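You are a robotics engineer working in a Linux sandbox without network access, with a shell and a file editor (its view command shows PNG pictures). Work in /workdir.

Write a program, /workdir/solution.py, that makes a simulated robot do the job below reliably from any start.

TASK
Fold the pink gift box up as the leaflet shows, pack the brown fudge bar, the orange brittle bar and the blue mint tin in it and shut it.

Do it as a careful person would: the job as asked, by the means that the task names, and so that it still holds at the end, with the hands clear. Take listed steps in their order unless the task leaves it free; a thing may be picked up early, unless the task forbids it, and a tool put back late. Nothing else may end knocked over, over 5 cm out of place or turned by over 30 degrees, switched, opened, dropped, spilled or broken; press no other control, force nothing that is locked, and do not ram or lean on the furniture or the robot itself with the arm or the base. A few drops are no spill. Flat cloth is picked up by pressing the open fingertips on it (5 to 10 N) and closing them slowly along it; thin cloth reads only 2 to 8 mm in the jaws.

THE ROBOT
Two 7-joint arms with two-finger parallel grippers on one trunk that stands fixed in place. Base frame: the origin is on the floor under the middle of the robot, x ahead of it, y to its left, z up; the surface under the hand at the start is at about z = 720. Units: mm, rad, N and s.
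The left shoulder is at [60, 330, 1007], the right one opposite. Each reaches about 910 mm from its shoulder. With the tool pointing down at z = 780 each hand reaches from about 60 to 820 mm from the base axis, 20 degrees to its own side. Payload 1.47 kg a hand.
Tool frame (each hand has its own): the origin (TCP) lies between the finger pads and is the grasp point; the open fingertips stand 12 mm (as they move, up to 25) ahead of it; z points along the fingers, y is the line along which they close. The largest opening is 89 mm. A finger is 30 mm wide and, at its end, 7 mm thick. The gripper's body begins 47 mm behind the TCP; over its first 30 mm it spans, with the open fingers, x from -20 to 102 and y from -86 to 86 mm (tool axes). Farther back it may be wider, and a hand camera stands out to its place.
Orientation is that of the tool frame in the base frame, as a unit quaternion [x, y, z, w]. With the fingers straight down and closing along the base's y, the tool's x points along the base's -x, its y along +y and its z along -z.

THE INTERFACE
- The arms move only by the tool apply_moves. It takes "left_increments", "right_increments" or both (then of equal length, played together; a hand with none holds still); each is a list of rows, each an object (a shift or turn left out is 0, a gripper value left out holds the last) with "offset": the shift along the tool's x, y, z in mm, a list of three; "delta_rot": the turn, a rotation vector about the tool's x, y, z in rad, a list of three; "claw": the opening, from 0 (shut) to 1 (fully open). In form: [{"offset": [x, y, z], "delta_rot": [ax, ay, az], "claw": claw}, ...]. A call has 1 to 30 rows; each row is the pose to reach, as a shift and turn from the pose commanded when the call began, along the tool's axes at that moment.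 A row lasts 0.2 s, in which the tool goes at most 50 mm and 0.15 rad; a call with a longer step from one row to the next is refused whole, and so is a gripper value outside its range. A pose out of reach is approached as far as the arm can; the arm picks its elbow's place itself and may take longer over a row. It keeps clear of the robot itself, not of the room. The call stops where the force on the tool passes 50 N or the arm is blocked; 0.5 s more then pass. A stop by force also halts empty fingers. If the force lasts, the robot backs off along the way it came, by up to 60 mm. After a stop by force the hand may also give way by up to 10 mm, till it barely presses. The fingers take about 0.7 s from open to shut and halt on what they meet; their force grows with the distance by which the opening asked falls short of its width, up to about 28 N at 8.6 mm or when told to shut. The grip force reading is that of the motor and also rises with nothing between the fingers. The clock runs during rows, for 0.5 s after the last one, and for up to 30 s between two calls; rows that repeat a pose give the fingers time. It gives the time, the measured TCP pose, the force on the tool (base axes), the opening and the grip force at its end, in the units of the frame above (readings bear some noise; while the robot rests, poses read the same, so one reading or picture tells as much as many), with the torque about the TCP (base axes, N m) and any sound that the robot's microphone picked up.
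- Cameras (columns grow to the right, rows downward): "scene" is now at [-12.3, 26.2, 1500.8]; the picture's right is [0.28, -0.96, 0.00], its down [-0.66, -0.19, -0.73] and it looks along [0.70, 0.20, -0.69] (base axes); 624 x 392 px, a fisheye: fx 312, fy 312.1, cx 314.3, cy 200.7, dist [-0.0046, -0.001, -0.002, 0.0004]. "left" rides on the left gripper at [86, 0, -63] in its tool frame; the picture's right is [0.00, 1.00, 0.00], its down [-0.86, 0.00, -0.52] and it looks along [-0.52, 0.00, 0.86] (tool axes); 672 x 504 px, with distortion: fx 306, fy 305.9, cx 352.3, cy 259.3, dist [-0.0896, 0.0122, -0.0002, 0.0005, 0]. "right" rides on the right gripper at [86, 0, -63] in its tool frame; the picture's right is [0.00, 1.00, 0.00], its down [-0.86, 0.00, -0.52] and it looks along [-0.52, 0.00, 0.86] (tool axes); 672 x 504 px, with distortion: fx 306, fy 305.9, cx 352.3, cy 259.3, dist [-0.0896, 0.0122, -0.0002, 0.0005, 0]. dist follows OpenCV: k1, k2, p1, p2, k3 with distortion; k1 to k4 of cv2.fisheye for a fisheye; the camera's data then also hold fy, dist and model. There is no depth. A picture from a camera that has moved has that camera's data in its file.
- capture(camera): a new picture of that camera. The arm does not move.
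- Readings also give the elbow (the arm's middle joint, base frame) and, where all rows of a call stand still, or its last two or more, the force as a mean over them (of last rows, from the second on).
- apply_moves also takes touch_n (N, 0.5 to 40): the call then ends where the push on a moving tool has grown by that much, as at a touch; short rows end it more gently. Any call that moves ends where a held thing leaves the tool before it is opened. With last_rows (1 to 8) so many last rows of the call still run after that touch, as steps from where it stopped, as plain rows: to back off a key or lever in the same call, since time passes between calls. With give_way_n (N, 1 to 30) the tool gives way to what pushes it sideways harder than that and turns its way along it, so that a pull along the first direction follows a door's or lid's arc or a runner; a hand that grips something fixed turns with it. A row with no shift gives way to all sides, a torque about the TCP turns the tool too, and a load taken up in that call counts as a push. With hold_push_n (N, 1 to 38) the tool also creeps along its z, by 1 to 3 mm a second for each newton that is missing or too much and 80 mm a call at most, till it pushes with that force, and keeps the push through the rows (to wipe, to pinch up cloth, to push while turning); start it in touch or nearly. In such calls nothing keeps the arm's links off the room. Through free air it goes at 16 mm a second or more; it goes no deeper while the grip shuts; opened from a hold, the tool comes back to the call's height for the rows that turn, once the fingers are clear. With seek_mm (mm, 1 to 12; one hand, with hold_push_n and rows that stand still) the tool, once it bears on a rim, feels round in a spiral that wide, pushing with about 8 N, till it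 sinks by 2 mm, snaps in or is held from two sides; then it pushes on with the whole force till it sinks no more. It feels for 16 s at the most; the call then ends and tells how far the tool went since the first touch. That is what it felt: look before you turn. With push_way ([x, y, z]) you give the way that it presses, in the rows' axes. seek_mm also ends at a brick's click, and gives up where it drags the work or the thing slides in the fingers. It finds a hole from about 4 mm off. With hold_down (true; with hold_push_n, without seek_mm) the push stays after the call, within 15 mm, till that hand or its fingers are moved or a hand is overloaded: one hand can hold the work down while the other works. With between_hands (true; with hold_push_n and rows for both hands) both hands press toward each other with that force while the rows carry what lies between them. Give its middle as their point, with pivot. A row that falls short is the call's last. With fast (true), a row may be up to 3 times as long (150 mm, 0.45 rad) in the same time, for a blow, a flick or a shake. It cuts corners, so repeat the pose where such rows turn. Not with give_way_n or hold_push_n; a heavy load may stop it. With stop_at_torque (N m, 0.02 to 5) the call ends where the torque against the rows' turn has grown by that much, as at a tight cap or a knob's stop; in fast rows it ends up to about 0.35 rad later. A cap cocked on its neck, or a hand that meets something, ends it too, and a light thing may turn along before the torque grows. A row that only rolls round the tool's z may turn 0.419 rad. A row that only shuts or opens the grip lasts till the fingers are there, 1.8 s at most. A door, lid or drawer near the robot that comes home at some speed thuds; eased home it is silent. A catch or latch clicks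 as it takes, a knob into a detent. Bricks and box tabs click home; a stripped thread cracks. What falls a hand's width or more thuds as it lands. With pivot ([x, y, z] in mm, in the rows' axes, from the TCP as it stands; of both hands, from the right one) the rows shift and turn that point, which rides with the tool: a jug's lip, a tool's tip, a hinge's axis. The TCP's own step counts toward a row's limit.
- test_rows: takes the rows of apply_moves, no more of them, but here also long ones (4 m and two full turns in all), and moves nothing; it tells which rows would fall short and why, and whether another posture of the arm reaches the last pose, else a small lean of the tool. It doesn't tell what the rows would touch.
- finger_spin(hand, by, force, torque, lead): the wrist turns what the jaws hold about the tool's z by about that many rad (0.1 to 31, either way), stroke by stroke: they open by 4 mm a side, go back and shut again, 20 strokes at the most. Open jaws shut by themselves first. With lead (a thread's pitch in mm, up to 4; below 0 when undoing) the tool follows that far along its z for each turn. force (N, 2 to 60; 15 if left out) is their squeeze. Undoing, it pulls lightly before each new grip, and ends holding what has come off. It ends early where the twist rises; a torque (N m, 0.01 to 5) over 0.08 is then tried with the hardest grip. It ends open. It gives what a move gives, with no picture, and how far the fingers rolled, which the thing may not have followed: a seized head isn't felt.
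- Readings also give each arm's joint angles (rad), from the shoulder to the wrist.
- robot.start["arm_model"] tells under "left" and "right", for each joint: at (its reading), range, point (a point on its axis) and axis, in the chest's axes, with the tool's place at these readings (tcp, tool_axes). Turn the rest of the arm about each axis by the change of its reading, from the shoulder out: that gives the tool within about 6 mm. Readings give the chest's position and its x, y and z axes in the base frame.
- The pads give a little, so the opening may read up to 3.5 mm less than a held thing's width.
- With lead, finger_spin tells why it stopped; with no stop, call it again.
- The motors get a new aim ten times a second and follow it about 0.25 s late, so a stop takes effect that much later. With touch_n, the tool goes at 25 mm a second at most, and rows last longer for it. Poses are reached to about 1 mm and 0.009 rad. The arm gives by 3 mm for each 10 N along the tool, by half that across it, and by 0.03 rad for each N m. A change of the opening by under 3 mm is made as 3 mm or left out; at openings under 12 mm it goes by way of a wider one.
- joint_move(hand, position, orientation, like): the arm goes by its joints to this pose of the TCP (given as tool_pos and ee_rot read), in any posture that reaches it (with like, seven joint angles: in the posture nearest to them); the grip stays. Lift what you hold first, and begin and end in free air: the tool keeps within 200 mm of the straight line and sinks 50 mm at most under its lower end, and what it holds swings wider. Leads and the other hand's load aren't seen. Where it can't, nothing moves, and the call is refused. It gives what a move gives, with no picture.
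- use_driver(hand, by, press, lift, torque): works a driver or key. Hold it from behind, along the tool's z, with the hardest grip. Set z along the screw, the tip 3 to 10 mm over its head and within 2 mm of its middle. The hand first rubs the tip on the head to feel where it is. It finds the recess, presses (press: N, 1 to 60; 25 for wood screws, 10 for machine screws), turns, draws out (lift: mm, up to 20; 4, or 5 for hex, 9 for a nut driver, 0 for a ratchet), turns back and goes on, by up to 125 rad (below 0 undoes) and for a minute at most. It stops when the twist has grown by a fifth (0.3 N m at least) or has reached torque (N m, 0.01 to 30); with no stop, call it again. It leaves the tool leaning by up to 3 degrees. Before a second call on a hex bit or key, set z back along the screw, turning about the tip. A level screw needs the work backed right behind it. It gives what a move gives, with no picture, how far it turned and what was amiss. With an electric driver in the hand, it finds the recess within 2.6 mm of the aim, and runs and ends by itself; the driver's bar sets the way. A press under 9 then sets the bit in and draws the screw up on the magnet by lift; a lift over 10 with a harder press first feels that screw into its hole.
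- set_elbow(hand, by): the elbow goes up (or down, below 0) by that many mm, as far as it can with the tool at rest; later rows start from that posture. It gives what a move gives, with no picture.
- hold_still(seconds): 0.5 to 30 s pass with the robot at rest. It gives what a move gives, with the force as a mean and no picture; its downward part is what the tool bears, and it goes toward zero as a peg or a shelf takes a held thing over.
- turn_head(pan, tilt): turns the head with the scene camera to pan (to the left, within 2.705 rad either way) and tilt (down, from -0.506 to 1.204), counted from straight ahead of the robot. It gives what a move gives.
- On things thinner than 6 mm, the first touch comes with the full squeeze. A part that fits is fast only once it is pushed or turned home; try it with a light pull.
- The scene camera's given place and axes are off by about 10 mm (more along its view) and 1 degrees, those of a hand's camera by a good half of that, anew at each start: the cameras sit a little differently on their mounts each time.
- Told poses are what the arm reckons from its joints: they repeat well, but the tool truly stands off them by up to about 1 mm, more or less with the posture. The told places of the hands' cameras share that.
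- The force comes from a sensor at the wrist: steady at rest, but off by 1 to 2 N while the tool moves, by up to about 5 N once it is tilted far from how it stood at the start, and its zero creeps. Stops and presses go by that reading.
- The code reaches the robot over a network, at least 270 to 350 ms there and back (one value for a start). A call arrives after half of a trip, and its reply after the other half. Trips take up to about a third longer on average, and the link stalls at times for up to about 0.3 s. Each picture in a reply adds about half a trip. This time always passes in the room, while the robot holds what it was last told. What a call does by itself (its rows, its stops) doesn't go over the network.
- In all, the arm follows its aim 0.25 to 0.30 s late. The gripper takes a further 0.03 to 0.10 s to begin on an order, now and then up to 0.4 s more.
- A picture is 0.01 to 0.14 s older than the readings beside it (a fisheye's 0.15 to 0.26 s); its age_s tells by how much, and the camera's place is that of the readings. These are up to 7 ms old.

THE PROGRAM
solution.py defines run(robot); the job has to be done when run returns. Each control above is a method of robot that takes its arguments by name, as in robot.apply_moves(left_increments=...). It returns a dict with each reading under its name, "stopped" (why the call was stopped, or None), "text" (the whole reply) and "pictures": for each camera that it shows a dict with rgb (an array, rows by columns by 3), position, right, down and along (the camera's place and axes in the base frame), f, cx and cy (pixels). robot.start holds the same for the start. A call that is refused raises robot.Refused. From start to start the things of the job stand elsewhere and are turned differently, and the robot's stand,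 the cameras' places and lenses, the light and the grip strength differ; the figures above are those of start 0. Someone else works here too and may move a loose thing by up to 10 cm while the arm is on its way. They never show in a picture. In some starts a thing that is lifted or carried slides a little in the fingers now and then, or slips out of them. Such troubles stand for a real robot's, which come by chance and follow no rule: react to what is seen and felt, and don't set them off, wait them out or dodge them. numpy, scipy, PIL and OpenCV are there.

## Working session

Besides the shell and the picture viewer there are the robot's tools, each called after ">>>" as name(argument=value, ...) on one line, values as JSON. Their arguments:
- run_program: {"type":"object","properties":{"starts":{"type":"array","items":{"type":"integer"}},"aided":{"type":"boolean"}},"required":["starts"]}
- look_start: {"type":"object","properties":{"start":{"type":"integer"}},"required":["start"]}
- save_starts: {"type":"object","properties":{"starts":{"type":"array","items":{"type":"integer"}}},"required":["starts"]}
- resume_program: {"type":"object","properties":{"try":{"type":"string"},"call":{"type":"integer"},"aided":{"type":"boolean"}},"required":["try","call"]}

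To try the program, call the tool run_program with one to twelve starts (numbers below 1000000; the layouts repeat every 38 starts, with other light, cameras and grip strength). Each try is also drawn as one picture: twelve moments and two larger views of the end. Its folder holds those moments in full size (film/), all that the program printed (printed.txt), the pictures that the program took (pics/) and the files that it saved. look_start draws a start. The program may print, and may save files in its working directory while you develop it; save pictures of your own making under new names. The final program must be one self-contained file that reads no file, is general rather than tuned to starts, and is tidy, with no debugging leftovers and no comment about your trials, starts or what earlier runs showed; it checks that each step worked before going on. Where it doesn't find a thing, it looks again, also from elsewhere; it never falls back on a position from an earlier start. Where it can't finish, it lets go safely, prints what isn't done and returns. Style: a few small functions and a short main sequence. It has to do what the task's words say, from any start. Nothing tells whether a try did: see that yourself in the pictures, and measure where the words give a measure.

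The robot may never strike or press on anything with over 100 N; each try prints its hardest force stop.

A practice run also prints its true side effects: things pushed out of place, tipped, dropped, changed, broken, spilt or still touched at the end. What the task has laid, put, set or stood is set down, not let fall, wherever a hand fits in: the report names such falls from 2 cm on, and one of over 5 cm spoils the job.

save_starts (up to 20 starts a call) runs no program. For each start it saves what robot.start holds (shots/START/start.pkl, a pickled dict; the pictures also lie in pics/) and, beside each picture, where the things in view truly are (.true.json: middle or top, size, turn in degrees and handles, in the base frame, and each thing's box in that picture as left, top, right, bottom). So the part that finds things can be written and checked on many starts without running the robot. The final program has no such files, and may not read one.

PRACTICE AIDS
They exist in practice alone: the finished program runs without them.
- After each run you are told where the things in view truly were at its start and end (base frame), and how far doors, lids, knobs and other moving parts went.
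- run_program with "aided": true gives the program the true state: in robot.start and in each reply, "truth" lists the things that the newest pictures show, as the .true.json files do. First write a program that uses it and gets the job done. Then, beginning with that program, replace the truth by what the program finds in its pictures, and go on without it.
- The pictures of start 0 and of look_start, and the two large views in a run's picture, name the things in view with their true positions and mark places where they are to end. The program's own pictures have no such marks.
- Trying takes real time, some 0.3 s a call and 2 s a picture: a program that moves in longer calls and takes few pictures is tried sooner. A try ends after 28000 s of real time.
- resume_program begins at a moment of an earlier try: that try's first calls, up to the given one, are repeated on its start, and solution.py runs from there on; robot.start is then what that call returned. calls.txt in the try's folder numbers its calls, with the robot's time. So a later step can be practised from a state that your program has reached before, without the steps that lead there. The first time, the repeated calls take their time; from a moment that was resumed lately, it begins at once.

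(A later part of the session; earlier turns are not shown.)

```bash
cd /workdir && sed -n 1,420p dev/p4.py
```

```text
# ---------------------------------------------------------------- looking

WIDE_SEARCH = 30, 30, 20, 12, 8, 5, 3, 2


class Job:
    """The robot and what it knows of the scene."""

    def __init__(self, robot):
        self.robot, self.reading = robot, robot.start
        self.arms = [Arm(self, side) for side in ("left", "right")]
        self.cameras = dict.fromkeys(MOUNT_DOUBT, (np.zeros(6), None))
        self.box = Box(0, 0, 0)
        self.table = clearest(Table(self.glance(pan)) for pan in (0.3, 0))

    def call(self, name, **arguments):
        try:
            self.reading = {**self.reading, **getattr(self.robot, name)(**arguments)}
        except self.robot.Refused as refusal:
            raise Failed(refusal) from None
        return self.reading

    def hands(self):
        """The arm at the box's front and the arm at its lid."""
        return self.arms[::self.box.mirror]

    def reach(self, points):
        """How far the points lie from the nearer shoulder."""
        return np.min([np.linalg.norm((points - arm.shoulder)[..., :2], axis=-1) for arm in self.arms], 0)

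    def clear_height(self):
        return max(90, np.vstack(self.box.outlines())[:, 2].max() - TABLE_Z + 35)

    def look(self, *cameras):
        return [View(c, self.call("capture", camera=c)["pictures"][c], *self.cameras[c]) for c in cameras or self.cameras]

    def glance(self, pan):
        self.call("turn_head", pan=pan, tilt=0.95)
        return self.look("scene")[0]

    def adopt(self, box, views):
        """Keep the box's place, and the cameras' mounts and whites, that these views gave."""
        self.box, self.cameras = box, {view.camera: (view.mount, view.white) for view in views}

    def overviews(self):
        """Views of the whole table, from one set of places after another."""
        for pan, place in ((0, PARKING), (-0.3, (560, 200, 0)), (0.3, (450, 160, 110))):
            for arm in self.arms:
                arm.park(place)
            yield [self.glance(pan), *self.look("left", "right")]


def look_round(job):
    """Find the table and the blank, and from all overviews of the blank how the cameras roughly sit on their mounts."""
    views = [view for overview in job.overviews() for view in overview]
    job.table = clearest(Table(view) for view in views if view.camera == "scene")
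    box = fit_box(views, search_box(views[0], job.box, range(0, 360, 4)), PANELS, reaches=WIDE_SEARCH, calibrate=True)
    if job.table.score < 0.4 or not is_shown(views, box):
        raise Failed("the table and the blank were not found")
    job.adopt(box, views[::-1])


def find_box(job):
    """Search the table for the box, as far folded as it is; returns the views that show it."""
    yaws = job.box.yaw + (np.arange(-60, 61, 4) if any(job.box.angles.values()) else np.arange(-180, 180, 4))
    for views in job.overviews():
        box = fit_box(views, search_box(views[0], job.box, yaws), PANELS, reaches=WIDE_SEARCH)
        if is_shown(views, box):
            job.box = box
            return views
    raise Failed("the box was not found")


def find_sweets(job, names, overviews):
    """Search the table for these sweets, in one overview after another till all of them show clearly."""
    found = {name: Sweet(name) for name in names}
    for views in overviews:
        for name in names:
            fits = [fit_sweet(view, name, near) for near in spot_sweet(views, name, job.table) for view in views]
            found[name] = clearest([found[name], *(fit for fit in fits if job.table.room(fit.middle) > -15)])
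        if all(sweet.score > 0.6 for sweet in found.values()):
            break
    for sweet in found.values():
        if sweet.score < 0.35:
            raise Failed(f"the {sweet.name} was not found")
    return list(found.values())


def see_sweet(job, arm, sweet, stand):
    """The sweet as the hand's camera shows it from that pose, close to where it is thought to be."""
    arm.drive([stand] * 3)
    return fit_sweet(job.look(arm.side)[0], sweet.name, sweet.middle)


def survey(job):
    """Learn how the cameras sit on their mounts, from views of the blank from all sides."""
    views = job.look("scene")
    for arm, end in zip(job.hands(), (-1, 1)):
        for x, y, height, camera in ((0, 150, 140, 90), (-30, 70, 220, 180), (0, 30, 90, 270)):
            arm.hover(finger_pose(job.box, (x, 43 + y * end, height), pointing(camera * end)))
            views += job.look(arm.side)
        arm.park()
    box = fit_box(views, job.box, PANELS, reaches=(16, 12, 8, 5, 3, 2, 2), calibrate=True)
    if not all(is_shown([view for view in views if view.camera == camera], box) for camera in job.cameras):
        raise Failed("the blank moved")
    job.adopt(box, views)


def stand_back(job):
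    """Take each hand to its own end of the box."""
    for arm in sorted(job.arms, key=lambda arm: arm.aim.position[2]):
        arm.rise(job.clear_height())
    for arm, y, camera in zip(job.hands(), (-130, 150), (270, 90)):
        arm.hover(finger_pose(job.box, (0, y, 140), pointing(camera)))


def stand_over(job):
    """Take one hand, open, over the box and the other away."""
    fore, aft = job.hands()
    aft.park()
    fore.hover(finger_pose(job.box, (0, -10, 140), pointing(270)))
    fore.grip(OPEN)


def see_box(job, stand, folds=()):
    """Update the box's place and these folds from a stand, searching for it if it has gone; returns the views."""
    for _ in range(3):
        stand(job)
        views = job.look()
        box = read_folds(views, job.box, folds)
        if is_shown(views, box):
            job.box = box
            return views
        find_box(job)
    raise Failed("the box could not be made out")


def check_box(job, *cameras):
    """Make sure that the box still lies where it was last seen."""
    views = job.look(*cameras)
    box = fit_box(views, job.box, PANELS)
    if not is_shown(views, box) or np.linalg.norm(box.origin - job.box.origin) > 8 or abs(box.yaw - job.box.yaw) > 4:
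        raise Failed("the box has moved")


def achieve(job, what, action, folds, done):
    """Repeat the action till it has run through and the pictures show the folds' angles as done."""
    for _ in range(4):
        trouble = None
        try:
            action()
        except Failed as reason:
            trouble = reason
        see_box(job, stand_back, folds)
        if not trouble and done(*(job.box.angles[name] for fold in folds for name in fold)):
            return
        print(f"Trying again to {what}: {trouble or 'the card did not stay so'}")
    raise Failed(f"could not {what}")


# ---------------------------------------------------------------- moving the sweets

CARRY_HEIGHT = 75
Plan = namedtuple("Plan", "cost arm poses")


def cheapest(plans):
    return min(plans, key=lambda plan: plan.cost)


def grasp_pose(name, middle, camera, lean):
    """The pose that holds a sweet low on its sides, the wrist leaning away from the camera."""
    axes = pointing(camera, lean, camera + 180)
    height = max(9, 3.5 + 4.5 * cos(lean) + FINGER * sin(abs(lean)))
    return Pose(middle + height * UP - (tip_length(SWEETS[name]["width"]) - 4.5) * axes[:, 2], axes)


def way_round_lid(job, start, goal):
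    """Stops, at most 200 mm apart, on a way from start to goal that passes beside a raised lid."""
    x, y, _ = job.box.to_box(start)
    aside = np.copysign(150, x)
    corners = [(max(x, aside, key=abs), y, 0), (aside, 0, 0)] if y > 20 and job.box.angles["back"] > 5 else []
    way = [start]
    for point in *map(job.box.to_base, corners), goal:
        way += list(np.linspace(way[-1], point, int(np.linalg.norm(point - way[-1]) / 200 + 1.99))[1:])
    return way


def crowding(box, pose, width):
    """From 0 to 3, how much the box is in the way of a hand that is open for that width."""
    points = place_points(box, *RIMS[:2])
    x, y, z = ((points[points[:, 2] > TABLE_Z + 2 * CARD] - pose.position) @ pose.axes).T
    fingers = (z < 25) & (abs(x) < 20) & (abs(y) < width / 2 + 30 - 0.45 * z)
    body = (abs(x) < 45) & (abs(y) < 90) | (abs(x - 55) < 55) & (abs(y) < 35)
    return min(3, 0.15 * np.sum(np.where(z < -40, body, fingers)))


def plan_carry(job, sweet, goal, cameras):
    """The easiest way to bring the sweet to goal, ending with the camera on one of these sides."""
    way, width = way_round_lid(job, sweet.middle, goal), SWEETS[sweet.name]["width"]
    sides = range(0, 360, 30) if sweet.name == "mint tin" else (sweet.yaw, sweet.yaw + 180)

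    def plan(arm, lean):
        def best_roll(middle, bearing, choice):
            poses = {wrap(camera - bearing): grasp_pose(sweet.name, middle, camera, lean) for camera in choice}
            return min(poses, key=lambda r: abs(r) / 400 + arm.posture(poses[r])[0] + crowding(job.box, poses[r], width))

        bearings = azimuth((way - arm.shoulder).T)
        rolls = np.linspace(best_roll(way[0], bearings[0], sides), best_roll(goal, bearings[-1], cameras), len(way))
        poses = [grasp_pose(sweet.name, *stop, lean) for stop in zip(way, bearings + rolls)]
        effort = arm.effort([arm.approach(poses[0]), poses[0], *(lifted(pose, CARRY_HEIGHT) for pose in poses), poses[-1]])
        return Plan(effort + crowding(job.box, poses[0], width) + abs(lean - 3) / 30, arm, poses)

    return cheapest(plan(arm, lean) for arm in job.arms for lean in (0, 20, -20, 35))


def unfitness(job, spots, area, others=()):
    """How badly each spot suits a sweet that is to be picked up later and has to stay off the area."""
    reach = job.reach(spots)
    gaps = [area.query(spots[:, :2])[0] - 75, 790 - reach, reach - 280,
            job.table.free(spots) - 55, job.table.room(spots) - 70, job.table.to_wall(spots) - 140]
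    gaps += [np.linalg.norm(spots - other.middle, axis=1) - 115 for other in others]
    return 200 * ramp(reach, 680, 740) - 30 * np.minimum(gaps, 0).sum(0)


def rake(job, sweet):
    """Push a sweet that cannot be gripped where it lies along the table, to a better place close by."""
    size, area = SWEETS[sweet.name], KDTree(place_points(job.box, *RIMS[:2])[:, :2])

    def route(way, distance):
        behind = FINGER + (size["width"] + (size["length"] - size["width"]) * abs(cos(way - sweet.yaw))) / 2
        start, end, goal = sweet.middle + np.outer([-behind - 18, distance - behind, distance], heading(way))
        tight = np.maximum(22 - area.query(np.linspace(start, goal, 12)[:, :2])[0], 0).max()
        return unfitness(job, goal[None], area)[0] + 300 * tight + distance, way, start, end

    def plan(arm, lean, roll):
        poses = [grasp_pose(sweet.name, point, azimuth(sweet.middle - arm.shoulder) + roll, lean) for point in points]
        hindrance = max(crowding(job.box, pose, 0) for pose in poses) + (abs(lean) + abs(roll)) / 60
        return Plan(arm.effort([arm.approach(poses[0]), *poses]) + hindrance, arm, poses)

    points = min(route(way, distance) for way in range(0, 360, 10) for distance in (45, 80, 120))[2:]
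    cost, arm, poses = cheapest(plan(*choice) for choice in product(job.arms, (0, 20, -20, 40, 55), (0, -35, -80, 100)))
    if cost < 5:
        arm.hover(arm.approach(poses[0]))
        arm.glide([lifted(poses[0], 50)._replace(width=0)] * 3)
        if arm.lower(poses[0]):
            arm.move(poses[1:], 5, touch_n=5)


def pick_up(job, arm, sweet, pose):
    """Look at the sweet from above the planned pose and take it where it really lies; returns the pose of the grip."""
    size = SWEETS[sweet.name]
    if sweet.middle[2] == TABLE_Z and arm.posture(pose)[0] + 1.5 * crowding(job.box, pose, size["width"]) > 4:
        raise NoRoom(f"the {sweet.name} cannot be gripped where it lies")
    arm.hover(arm.approach(pose))
    stands = lifted(pose, 70)._replace(width=size["width"] + 24), arm.approach(pose), lifted(pose, 50)
    seen = clearest((see_sweet(job, arm, sweet, stand) for stand in stands), 0.55)
    if seen.score < 0.35:
        raise Failed(f"the {sweet.name} is not under the hand")
    twist = turn(UP, wrap(seen.yaw - sweet.yaw, 180))
    pose = Pose(seen.middle + twist @ (pose.position - sweet.middle), twist @ pose.axes)
    for spare in (24, 7):
        arm.glide([lifted(pose, 50)._replace(width=size["width"] + spare)] * 2)
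        if arm.lower(pose):
            break
    else:
        raise NoRoom(f"the fingers have no room beside the {sweet.name}")
    again = fit_sweet(*job.look(arm.side), seen.name, seen.middle)
    if again.score > 0.3 and max(np.linalg.norm(again.middle - seen.middle), abs(wrap(again.yaw - seen.yaw, 180))) > 12:
        raise Failed(f"the {sweet.name} has moved")
    arm.grip(size["grip"])
    if not holds(arm, sweet.name):
        arm.grip(size["width"] + spare)
        raise Failed(f"the {sweet.name} was not gripped")
    return pose


def holds(arm, name):
    return arm.read("finger_force") > 1 and abs(arm.read("width") - SWEETS[name]["width"]) < 3


def check_hold(arm, name):
    if not holds(arm, name):
        raise Failed(f"the {name} slipped out")


def bring(arm, name, poses):
    """Take the held sweet through the poses, low over the table, to above the last of them."""
    for pose in poses:
        arm.hover(pose, CARRY_HEIGHT)
        check_hold(arm, name)


def set_down(arm, name, pose):
    """Lower the sweet to the pose, feeling for room beside it if something is in the way."""
    along = unit(pose.axes[:, 0] * [1, 1, 0])
    for aside in (0, 3, -3, 6, -6):
        goal = shifted(pose, aside * along - UP)
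        arm.glide([shifted(goal, 46 * UP)], 12)
        if arm.lower(goal, 13):
            return
        check_hold(arm, name)
    raise Failed(f"there is no room for the {name}")


def put_back(arm, name, poses):
    """Take the sweet back through the poses as far as that goes, and down till it bears on something."""
    with suppress(Failed):
        bring(arm, name, poses)
    floor = shifted(arm.aim, (poses[-1].position - arm.aim.position) * UP)
    for _ in range(3):
        if not holds(arm, name) or arm.lower(floor, 13):
            return


def carry(job, sweet, goal, cameras):
    """Take the sweet to goal and let go; if it cannot be set down there, put it back."""
    cost, arm, poses = plan_carry(job, sweet, goal, cameras)
    try:
        if cost > 10:
            raise NoRoom(f"the {sweet.name} is out of reach")
        poses[0] = pick_up(job, arm, sweet, poses[0])
    except NoRoom:
        rake(job, sweet)
        raise
    try:
        bring(arm, sweet.name, poses[1:])
        if goal[2] > TABLE_Z:
            check_box(job, arm.side)
        set_down(arm, sweet.name, poses[-1])
    except Failed:
        if holds(arm, sweet.name):
            put_back(arm, sweet.name, poses[-2::-1])
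        raise
    finally:
        arm.grip(SWEETS[sweet.name]["width"] + 6)


# ---------------------------------------------------------------- laying the blank ready

BLANK_MIDDLE = np.array([0, 43.0, 0])
BLANK_AREA = np.c_[np.argwhere(footprint(Box(0, 0, 0)))[::3] - 60.0] @ np.eye(2, 3) * CELL
FINGER_ROOM = np.array([(x * s, y, 0) for s in (1, -1) for x, y in ((165, 15), (136, -55), (40, -183), (153, 158), (13, 273))])
Shove = namedtuple("Shove", "cost arm poses force boxes")


def work_place(job):
    """Where the blank should lie: across the robot's middle, within reach and with room round it."""
    places = []
    spots = grid((530, 0), 220, 10.0, 0).reshape(-1, 1, 3)
    for across, skew in product((0, 180), range(-30, 31, 5)):
        box = Box(0, 0, across + skew)
        fore, aft = (arm.shoulder for arm in job.arms[::box.mirror])
        arms = (spots + box.to_base([(-125, -62, 0), (-40, 15, 0), (-145, 15, 0), (133, 158, 0)]) - [fore, fore, aft, aft])[..., :2]
        reach = np.linalg.norm(arms, axis=2).max(1)
        roll = np.abs(wrap(azimuth(box.axes[:, 0]) - azimuth(arms[:, 3].T)))
        wall = job.table.to_wall(spots + box.to_base([(0, -290, 0), (0, 360, 0)])).min(1)
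        free = job.table.free(spots + box.to_base(FINGER_ROOM)).min(1)
        cost = (((spots[:, 0, :2] - [530, -20 * box.mirror]) / [40, 70]) ** 2).sum(1) + (skew / 14) ** 2
        cost += np.maximum([reach - 690, 3 * (roll - 157), 40 - wall, 5 - free], 0).sum(0) / 5
        places.append((cost.min() + abs(wrap(across - job.box.yaw)) / 25, *spots[cost.argmin(), 0, :2], box.yaw))
    return Box(*min(places)[1:])


def plan_shove(job, points, along, force, boxes):
    """The easiest way to take shut fingers, pressing down with their width along an azimuth, through the points."""
    shoves = []
    for arm in job.arms:
        for camera in (along, along + 180):
            poses = [Pose(point + tip_length(0) * UP, pointing(camera), 0) for point in points]
            cost = arm.effort([lifted(poses[0], 90), poses[0], poses[-1], lifted(poses[-1], 90)]) + abs(wrap(camera - azimuth(points[0] - arm.shoulder))) / 600
            shoves.append(Shove(cost, arm, poses, force, boxes))
    return cheapest(shoves)


def plan_drag(job, box, shift):
    """Under a light press the blank follows the fingers for most of their way, without turning."""
    def plan(spot):
        start = box.to_base(BLANK_MIDDLE + spot) - 0.2 * shift
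        shove = plan_shove(job, [start, start + shift / 0.8], azimuth(shift), 6, boxes)
        return shove._replace(cost=shove.cost + np.linalg.norm(spot) / 100)

    boxes = [box.changed(shift * part) for part in np.linspace(0, 1, 5)]
    return cheapest(map(plan, product((-30, 0, 30), (-45, 0, 110), [CARD])))


def plan_spin(job, box, angle, edge):
    """Pushed on an edge near one end, the blank turns about a point toward the other."""
    lever = edge[1] - BLANK_MIDDLE[1]
    side = np.sign(angle * lever) * box.mirror
    pivot = box.to_base(BLANK_MIDDLE - [0, 105**2 / lever, 0])
    start, finger = box.to_base([(side * (edge[0] + gap), edge[1], 0) for gap in (FINGER + 18, FINGER)])
    angles = np.linspace(0, angle, 8)
    points = np.array([start] + [pivot + turn(UP, a) @ (finger - pivot) for a in angles])
    boxes = [Box(*(pivot + turn(UP, a) @ (box.origin - pivot))[:2], box.yaw + a) for a in angles]
    shove = plan_shove(job, points, box.yaw + angle / 2, 4, boxes)
    middle, area = boxes[-1].to_base(BLANK_MIDDLE), swept_area(boxes)
    tight = min(0, job.table.free(points).min() - 25, job.table.room(middle) - 100, 660 - job.reach(middle),
                job.table.cloth.query(area)[0].min() - 15, job.table.to_wall(area).min() - 25)
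    return shove._replace(cost=shove.cost - tight / 5)


def swept_area(boxes):
    return np.vstack([box.to_base(BLANK_AREA) for box in boxes])


def plan_route(job, goal):
    """Shoves that take the blank to goal: turning wherever there is room for it, else dragging."""
    def remaining(box):
        return goal.to_base(BLANK_MIDDLE) - box.to_base(BLANK_MIDDLE)

    box, route = job.box, []
    while len(route) < 8:
        angle, distance = np.clip(wrap(goal.yaw - box.yaw), -50, 50), np.linalg.norm(remaining(box))
        spins = [plan_spin(job, box, angle, edge) for edge in ((109, 157), (77, -125)) if abs(angle) > 5]
        spins = [spin for spin in spins if spin.cost < 1 or distance < 16]
        if spins:
            route.append(min(spins, key=lambda spin: 100 * spin.cost + np.linalg.norm(remaining(spin.boxes[-1]))))
```

```bash
cd /workdir && sed -n 421,790p dev/p4.py
```

```text
        elif distance >= 16:
            route.append(plan_drag(job, box, remaining(box) * min(1, 170 / distance)))
        else:
            break
        box = route[-1].boxes[-1]
    return route


def put_aside(job, sweets, area):
    """Carry one sweet that lies in the area to a free place; returns whether there was one."""
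    area, spots = KDTree(area[:, :2]), AREA[::2, ::2].reshape(-1, 3)
    for sweet in sweets:
        size = SWEETS[sweet.name]
        spine = sweet.middle + np.outer([-0.5, 0, 0.5], heading(sweet.yaw)) * (size["length"] - size["width"])
        if area.query(spine[:, :2])[0].min() < 34:
            cost = unfitness(job, spots, area, [other for other in sweets if other is not sweet])
            carry(job, sweet, spots[np.argmin(cost + np.linalg.norm(spots - sweet.middle, axis=1))], range(0, 360, 30))
            return True
    return False


def shove_blank(shove):
    arm, first = shove.arm, shove.poses[0]
    arm.hover(first)
    arm.press(first, shove.force)
    arm.push([shifted(arm.aim, pose.position - first.position) for pose in shove.poses[1:]], shove.force, -UP, 8)


def work_toward(job, goal):
    """Put one sweet aside that is in the blank's way, or else shove the blank once; returns whether that was needed."""
    sweets = find_sweets(job, SWEETS, chain([find_box(job)], job.overviews()))
    route = plan_route(job, goal)
    boxes = [job.box] + [box for shove in route for box in shove.boxes]
    fingers = [pose.position for shove in route for pose in shove.poses]
    if put_aside(job, sweets, np.vstack([swept_area(boxes), boxes[-1].to_base(FINGER_ROOM), *fingers])):
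        return True
    if route:
        shove_blank(route[0])
    return bool(route)


def lay_ready(job):
    """Slide the blank to where both hands can work on it, with the sweets out of the way."""
    goal = None
    for _ in range(24):
        try:
            if goal is None:
                look_round(job)
                goal = work_place(job)
            if not work_toward(job, goal):
                return survey(job)
        except Failed as reason:
            print(f"Trying again to lay the blank ready: {reason}")
    raise Failed("could not lay the blank ready")


# ---------------------------------------------------------------- folding

Hold = namedtuple("Hold", "x y camera lean toward force bias", defaults=[(0, 0, 0)])
CREASES = {
    "far side": ((-81.5, 15), Hold(35, -10, 90, 25, 270, 33, (-5, 0, 0))),
    "near side": ((81.5, 15), Hold(-35, -10, 90, 25, 270, 33, (5, 0, 0))),
    "far wing": ((-77, 158), Hold(35, 133, 90, 25, 270, 33, (-5, 0, 0))),
    "near wing": ((77, 158), Hold(-35, 133, 90, 25, 270, 33, (5, 0, 0))),
    "flap": ((0, 198.6), Hold(0, 118, 180, 22, 270, 33, (0, 5, 0))),
}


def pinned(job, worker, start, hold):
    """Bring the worker over its start, look once more, and have the other hand pin the card down."""
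    holder = next(arm for arm in job.arms if arm is not worker)
    axes = pointing(hold.camera, hold.lean, hold.toward)
    lowest = -np.sign(axes[2, :2].round(1)) * [FINGER, 4]
    pose = finger_pose(job.box, (hold.x, hold.y, CARD), axes, lowest)
    worker.hover(start)
    holder.hover(pose)
    check_box(job, worker.side, holder.side)
    return holder.holding(pose, hold.force, job.box.axes @ hold.bias)


def crease(job, name, angle, seconds):
    """Get under the panel's edge, turn the panel over to that angle and keep it there for a while."""
    hinge, hold = CREASES[name]
    arm, length, out = job.hands()[1], PANELS[name]["length"], PANELS[name]["out"]
    radius = 0.75 * length

    def on_back(a):
        return np.array([radius * cos(a) + 1.5 * sin(a), 2 + radius * sin(a) - 1.5 * cos(a)])

    stroke = Stroke(arm, job.box, hinge, out)
    with pinned(job, arm, stroke.pose(length + 9, 0), hold):
        if job.box.angles[name] < 20:
            stroke.pry(length, 15, 38)
        else:
            arm.descend(stroke.pose(length + 14, 4))
        under = [(length * cos(a) - 4, 1 + length * (sin(a) - sin(14))) for a in range(14, 55, 5)]
        stroke.drive([(length + 1, 1), *under], 40)
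        stroke.drive([(6, 0.65 * length), *map(on_back, np.linspace(90, angle, 7))], 5)
        aim = on_back(angle)
        for _ in range(3):
            if azimuth(stroke.place() - [0, 2]) > azimuth(on_back(angle - 3) - [0, 2]) or np.linalg.norm(arm.force()) > 22:
                break
            aim += on_back(angle) - stroke.place()
            stroke.drive([aim] * 2, 3)
        job.call("hold_still", seconds=seconds)
        stroke.glide([*map(on_back, np.linspace(angle, 90, 5)), (length, radius), (length, 60)], 8)


def fold_sides(job):
    for side in ("far", "near"):
        fold = {f"{side} side": 95, f"{side} front ear": -42, f"{side} back ear": -42}
        achieve(job, f"fold the {side} side up", lambda: crease(job, f"{side} side", 156, 8),
                [fold], lambda wall, *ears: wall > 86)


def sweep_ears(job, end):
    """Sweep both ears at the front (-1) or back (1) end far into the box, lifting their tips over the slots."""
    arm = job.hands()[end > 0]
    hold = Hold(0, -85, 90, 20, 270, 15) if end > 0 else Hold(0, 110, 270, 20, 90, 15)

    def behind(side, a):
        along, face = np.array([-side * sin(a), end * cos(a), 0]), np.array([side * cos(a), end * sin(a), 0])
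        lean = np.interp(a, (-30, 45, 110, 152), (0, 30, 30, 0)) * (end < 0)
        height = 6 + np.interp(a, (-30, 55, 110, 152), (0, 1.5, 6, 1)) * (end < 0)
        tip = [81.5 * side, 53.2 * end, height] + 33 * along + face * (1.5 + np.abs(face) @ [FINGER, 4, 0])
        return finger_pose(job.box, tip, pointing(180, lean, 270))

    with pinned(job, arm, behind(1, -75), hold):
        for side in (1, -1):
            arm.glide([lifted(behind(side, -75), 60)])
            arm.descend(behind(side, -75))
            arm.drive([behind(side, a) for a in [*np.linspace(-75, 152, 17), *[152] * (10 if end > 0 else 1)]])
            arm.glide([*(behind(side, a) for a in np.linspace(152, 60, 6)), lifted(behind(side, 60), 60)])


def fold_ears(job):
    for name, end in (("back", 1), ("front", -1)):
        achieve(job, f"fold the {name} ears in", lambda: sweep_ears(job, end),
                [{f"{side} {name} ear": 85} for side in ("near", "far")], lambda *ears: min(ears) > 60)


def roll_front(job, arm):
    """Raise the front wall, roll its top over the ears and press the inner wall down part of the way."""
    if sum(job.box.angles[name] for name in ("front", "top", "inner")) < 25:
        Stroke(arm, job.box, (10, -99), 270).pry(40.5, 13, 52)
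    stroke = Stroke(arm, job.box, (-42, 0), 270)
    rising = [(56.6 + 78 * cos(a), 78 * sin(a) - 9) for a in np.linspace(9, 60, 10)]
    stroke.drive([(153, 3), (141, 1), (137, 1), *rising, (74, 61), (57, 61), (40, 60)], 6)
    stroke.drive([(20, 54), (-5, 43), (-2, 28), (3, 20), (8, 15)], 5)
    job.call("hold_still", seconds=3)
    stroke.glide([(0, 24), (-3, 43), (25, 62), (45, 80), (45, 100)], 10)


def straddle_pose(box, y, z, lean, width=None):
    """The inner fingertip at y, z; with no width given, the outer one just outside the front wall."""
    width = width or (y + 58.5) / cos(lean)
    return finger_pose(box, (-42, y, z), pointing(180, lean, 270), (0, width / 2), width)


def pinch_front(job, arm):
    """Straddle the front wall and squeeze the inner wall against it till its tabs drop into their slots."""
    start = straddle_pose(job.box, -110, 56, 35, 44)
    arm.hover(start, 100)
    arm.glide([arm.aim._replace(width=44), start], 12)
    for points in ([(-65, 59, 35, 44), (-42, 55, 35, 44), (-26, 45, 33, 42)],
                   [(-26, 33, 18), (-27.5, 20, 5), (-28, 4, 0)], [(-36, 4, 0), (-44, 4, 0), (-50, 4, 0)]):
        poses = [straddle_pose(job.box, *point) for point in points]
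        if arm.move(poses, 5) and arm.move(poses[-1:], 5):
            arm.drive(poses[-1:], 5)
    arm.grip(0)
    for _ in range(10):
        if arm.read("width") > 12:
            arm.move([shifted(arm.aim, 2.5 * UP * (arm.force()[2] > -9))] * 3)
    thickness = arm.read("width")
    arm.grip(30)
    arm.rise(70)
    if not 6 < thickness <= 12:
        raise Failed("the inner wall did not go home")


def fold_front(job):
    arm = job.hands()[0]

    def fold():
        with pinned(job, arm, Stroke(arm, job.box, (10, 0), 270).pose(149, 0), Hold(45, 25, -15, 15, 60, 33, (0, -5, 0))):
            if job.box.angles["front"] < 72:
                roll_front(job, arm)
            pinch_front(job, arm)

    locked = {"front": 89, "top": 80, "inner": 99}
    achieve(job, "lock the front wall", fold, [locked], lambda front, *rest: front > 72)
    job.box = job.box.changed(angles={**locked, "near front ear": 90, "far front ear": 90})


def fold_lid_edges(job):
    for name in ("far wing", "near wing"):
        achieve(job, f"fold the {name} in", lambda: crease(job, name, 160, 6), [{name: 96}], lambda wing: wing > 89)
    achieve(job, "fold the flap in", lambda: crease(job, "flap", 104, 0.5), [{"flap": 58}], lambda flap: flap > 35)


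def lift_lid(job):
    arm = job.hands()[1]
    with pinned(job, arm, Stroke(arm, job.box, (0, 0), 90).pose(236, 0), Hold(0, -20, 270, 25, 270, 25, (0, 3, 0))):
        stroke = Stroke(arm, job.box, (0, 0), 90)
        arm.descend(stroke.pose(236, 8))
        stroke.drive([(208, 5)], 8)
        if job.box.angles["back"] + job.box.angles["lid"] < 12:
            arm.touch(stroke.pose(208, 0))
            stroke.origin[2] += stroke.place()[1] - 0.5
            stroke.push_in([(208, 0)] * 10, 9)
            edge = stroke.place()[0]
            arm.aim = stroke.pose(edge, -2)
            stroke.push_in([(edge - 110 * (1 - cos(a)), 110 * sin(a)) for a in np.linspace(0, 22, 12)], 9)
            stroke.drive([(183, 58), (172, 72)], 6)
            stroke.glide([(195, 55), (214, 34), (214, 5)], 12)
        stroke.drive([(203, 3), (189, 4)], 8)
        stroke.drive([(182, 25), (165, 55), (135, 85), (100, 110), (60, 122), (42, 120)], 8)
        job.call("hold_still", seconds=3)
        stroke.glide([(60, 122), (110, 115), (175, 110), (200, 130), (200, 180)], 15)


def raise_lid(job):
    achieve(job, "raise the lid", lambda: lift_lid(job),
            [{"back": 34, "lid": 23}], lambda back, lid: back + lid > 38)


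# ---------------------------------------------------------------- packing and shutting

SEATS = {"fudge bar": (-38, 4.5, CARD), "brittle bar": (38, 4.5, CARD), "mint tin": (0, 3, CARD)}
RIDGE_WAY = np.array([0, -sin(12), -cos(12)])
RIDGE_FORCE = 21


def spread_bars(job, arm):
    """Open the fingers between the bars, which slides them to the sides and leaves room for the tin."""
    def between(width):
        return finger_pose(job.box, (0, 6, 5.5), pointing(270), width=width)

    arm.hover(between(0))
    arm.grip(0)
    arm.descend(between(0))
    arm.drive([between(width) for width in (8, 16, 24, 28, 32, 32, 20, 20)])


def look_inside(job):
    """The sweets that lie flat on the box's floor."""
    view = next(view for view in see_box(job, stand_over) if view.camera == job.hands()[0].side)
    inside = {}
    for name, seat in sorted(product(SEATS, SEATS), key=lambda pair: pair[0] != pair[1]):
        sweet = inside.get(name) or fit_sweet(view, name, job.box.to_base(SEATS[seat]))
        if sweet.score > 0.42 and all(np.linalg.norm(sweet.middle - other.middle) > 25 for other in inside.values()):
            inside[name] = sweet
    return inside


def is_seated(box, sweet):
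    """Whether the sweet lies where it leaves room for the others and for the flap."""
    x, y, _ = box.to_box(sweet.middle) - SEATS[sweet.name]
    if sweet.name == "mint tin":
        return abs(x) < 12 and abs(y) < 18
    outward = x * np.sign(SEATS[sweet.name][0])
    return -5 < outward < 20 and -5.5 < y < 8 and abs(wrap(sweet.yaw - box.yaw - 90, 180)) < 10


def pack_next(job, name, inside):
    """Do the next thing that this sweet needs to get to its seat."""
    seat, cameras = SEATS[name], [270]
    if name == "mint tin":
        far, near = (job.box.to_box(inside[bar].middle)[0] for bar in ("fudge bar", "brittle bar"))
        if near - far < 94:
            return spread_bars(job, job.hands()[0])
        seat, cameras = np.add(seat, [(far + near) / 2, 0, 0]), [0, 180]
    job.hands()[0].park()
    sweet = inside.get(name) or find_sweets(job, [name], job.overviews())[0]
    carry(job, sweet, job.box.to_base(seat), [azimuth(job.box.axes @ heading(a)) for a in cameras])


def pack_sweets(job):
    for _ in range(14):
        inside = look_inside(job)
        missing = [name for name in SEATS if name not in inside or not is_seated(job.box, inside[name])]
        if not missing:
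            return
        try:
            pack_next(job, missing[0], inside)
        except Failed as reason:
            print(f"Trying again to pack the {missing[0]}: {reason}")
    raise Failed(f"could not pack the {missing[0]}")


def roll_lid(arm, box, lean):
    """Rock the fingers that pin the lid's ridge to that lean, which the lid then takes."""
    pivot = box.to_box(arm.aim.position + arm.aim.axes @ [7, 0, tip_length(0)])
    now = np.degrees(np.arccos(-arm.aim.axes[2, 2]))
    leans = [*np.linspace(now, lean, int(abs(lean - now) / 2.5) + 2)[1:], lean]
    arm.push([finger_pose(box, pivot, pointing(90, a, 90), (7, 0)) for a in leans],
             RIDGE_FORCE, box.axes @ RIDGE_WAY, hold_down=True)


def close_lid(job):
    """One hand rocks the lid down by its ridge while the other tucks the flap in behind the front wall."""
    fore, aft = job.hands()
    box = job.box
    front, back = Stroke(fore, box, (0, 0), 270), Stroke(aft, box, (0, 0), 90)
    fore.hover(front.pose(75, 48.5, 30))
    aft.hover(back.pose(195, 58, 10))
    check_box(job, fore.side)
    fore.grip(0)
    front.glide([(75, 90, 30)], 30)
    fore.press(front.pose(47, 47, 30), 12, hold_down=True)
    back.glide([(195, 58, 10)], 30)
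    back.drive([(120, 56, 35)], 30)
    back.drive([(52, 56, 35)], 8)
    back.drive([(39.5, 55.8, 35)], 4)
    aft.push([aft.aim] * 8, RIDGE_FORCE, box.axes @ RIDGE_WAY, hold_down=True)
    aft.relieve(RIDGE_FORCE, box.axes @ RIDGE_WAY, box.axes[:, :1])
    fore.glide([shifted(fore.aim, box.axes @ [0, -30, 20])], 10)
    roll_lid(aft, box, 23)
    tuck = [(38.1 + 23 * cos(a) + 1.5 * sin(a), 80.7 - 23 * sin(a) + 1.5 * cos(a), 10) for a in range(10, 86, 15)]
    front.drive([(85, 90, 10), tuck[0]], 10)
    front.drive([*tuck[1:], (40.5, 52, 10)], 4)
    roll_lid(aft, box, 18)
    front.drive([(40.5, 48, 10)], 4)
    for lean in (14, 9):
        roll_lid(aft, box, lean)
    fore.drive([shifted(fore.aim, box.axes @ [0, -25, 10])], 6)
    fore.glide([shifted(fore.aim, box.axes @ [0, -45, 30])])
    for lean in (4, -2):
        roll_lid(aft, box, lean)
    aft.drive([shifted(aft.aim, 16 * UP)], 2)


def shut_box(job):
    achieve(job, "shut the box", lambda: close_lid(job),
            [{"back": 87, "lid": 95, "flap": 85}], lambda back, lid, flap: back + lid > 175)


# ---------------------------------------------------------------- the job

STEPS = {
    "lay the blank ready": lay_ready,
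    "fold the sides up": fold_sides,
    "fold the ears in": fold_ears,
    "lock the front wall": fold_front,
    "fold the wings and the flap in": fold_lid_edges,
    "raise the back wall and the lid": raise_lid,
    "pack the sweets": pack_sweets,
    "shut the box": shut_box,
}


def run(robot):
    job, left = Job(robot), list(STEPS)
    try:
        while left:
            STEPS[left[0]](job)
            left.pop(0)
        print("The box is folded, packed and shut.")
    except Failed as reason:
        print(f"Stopped: {reason}. Not done: {'; '.join(left)}.")
    for arm in job.arms:
        try:
            arm.park()
        except Failed as reason:
            print(f"The {arm.side} hand could not be taken away: {reason}")
```

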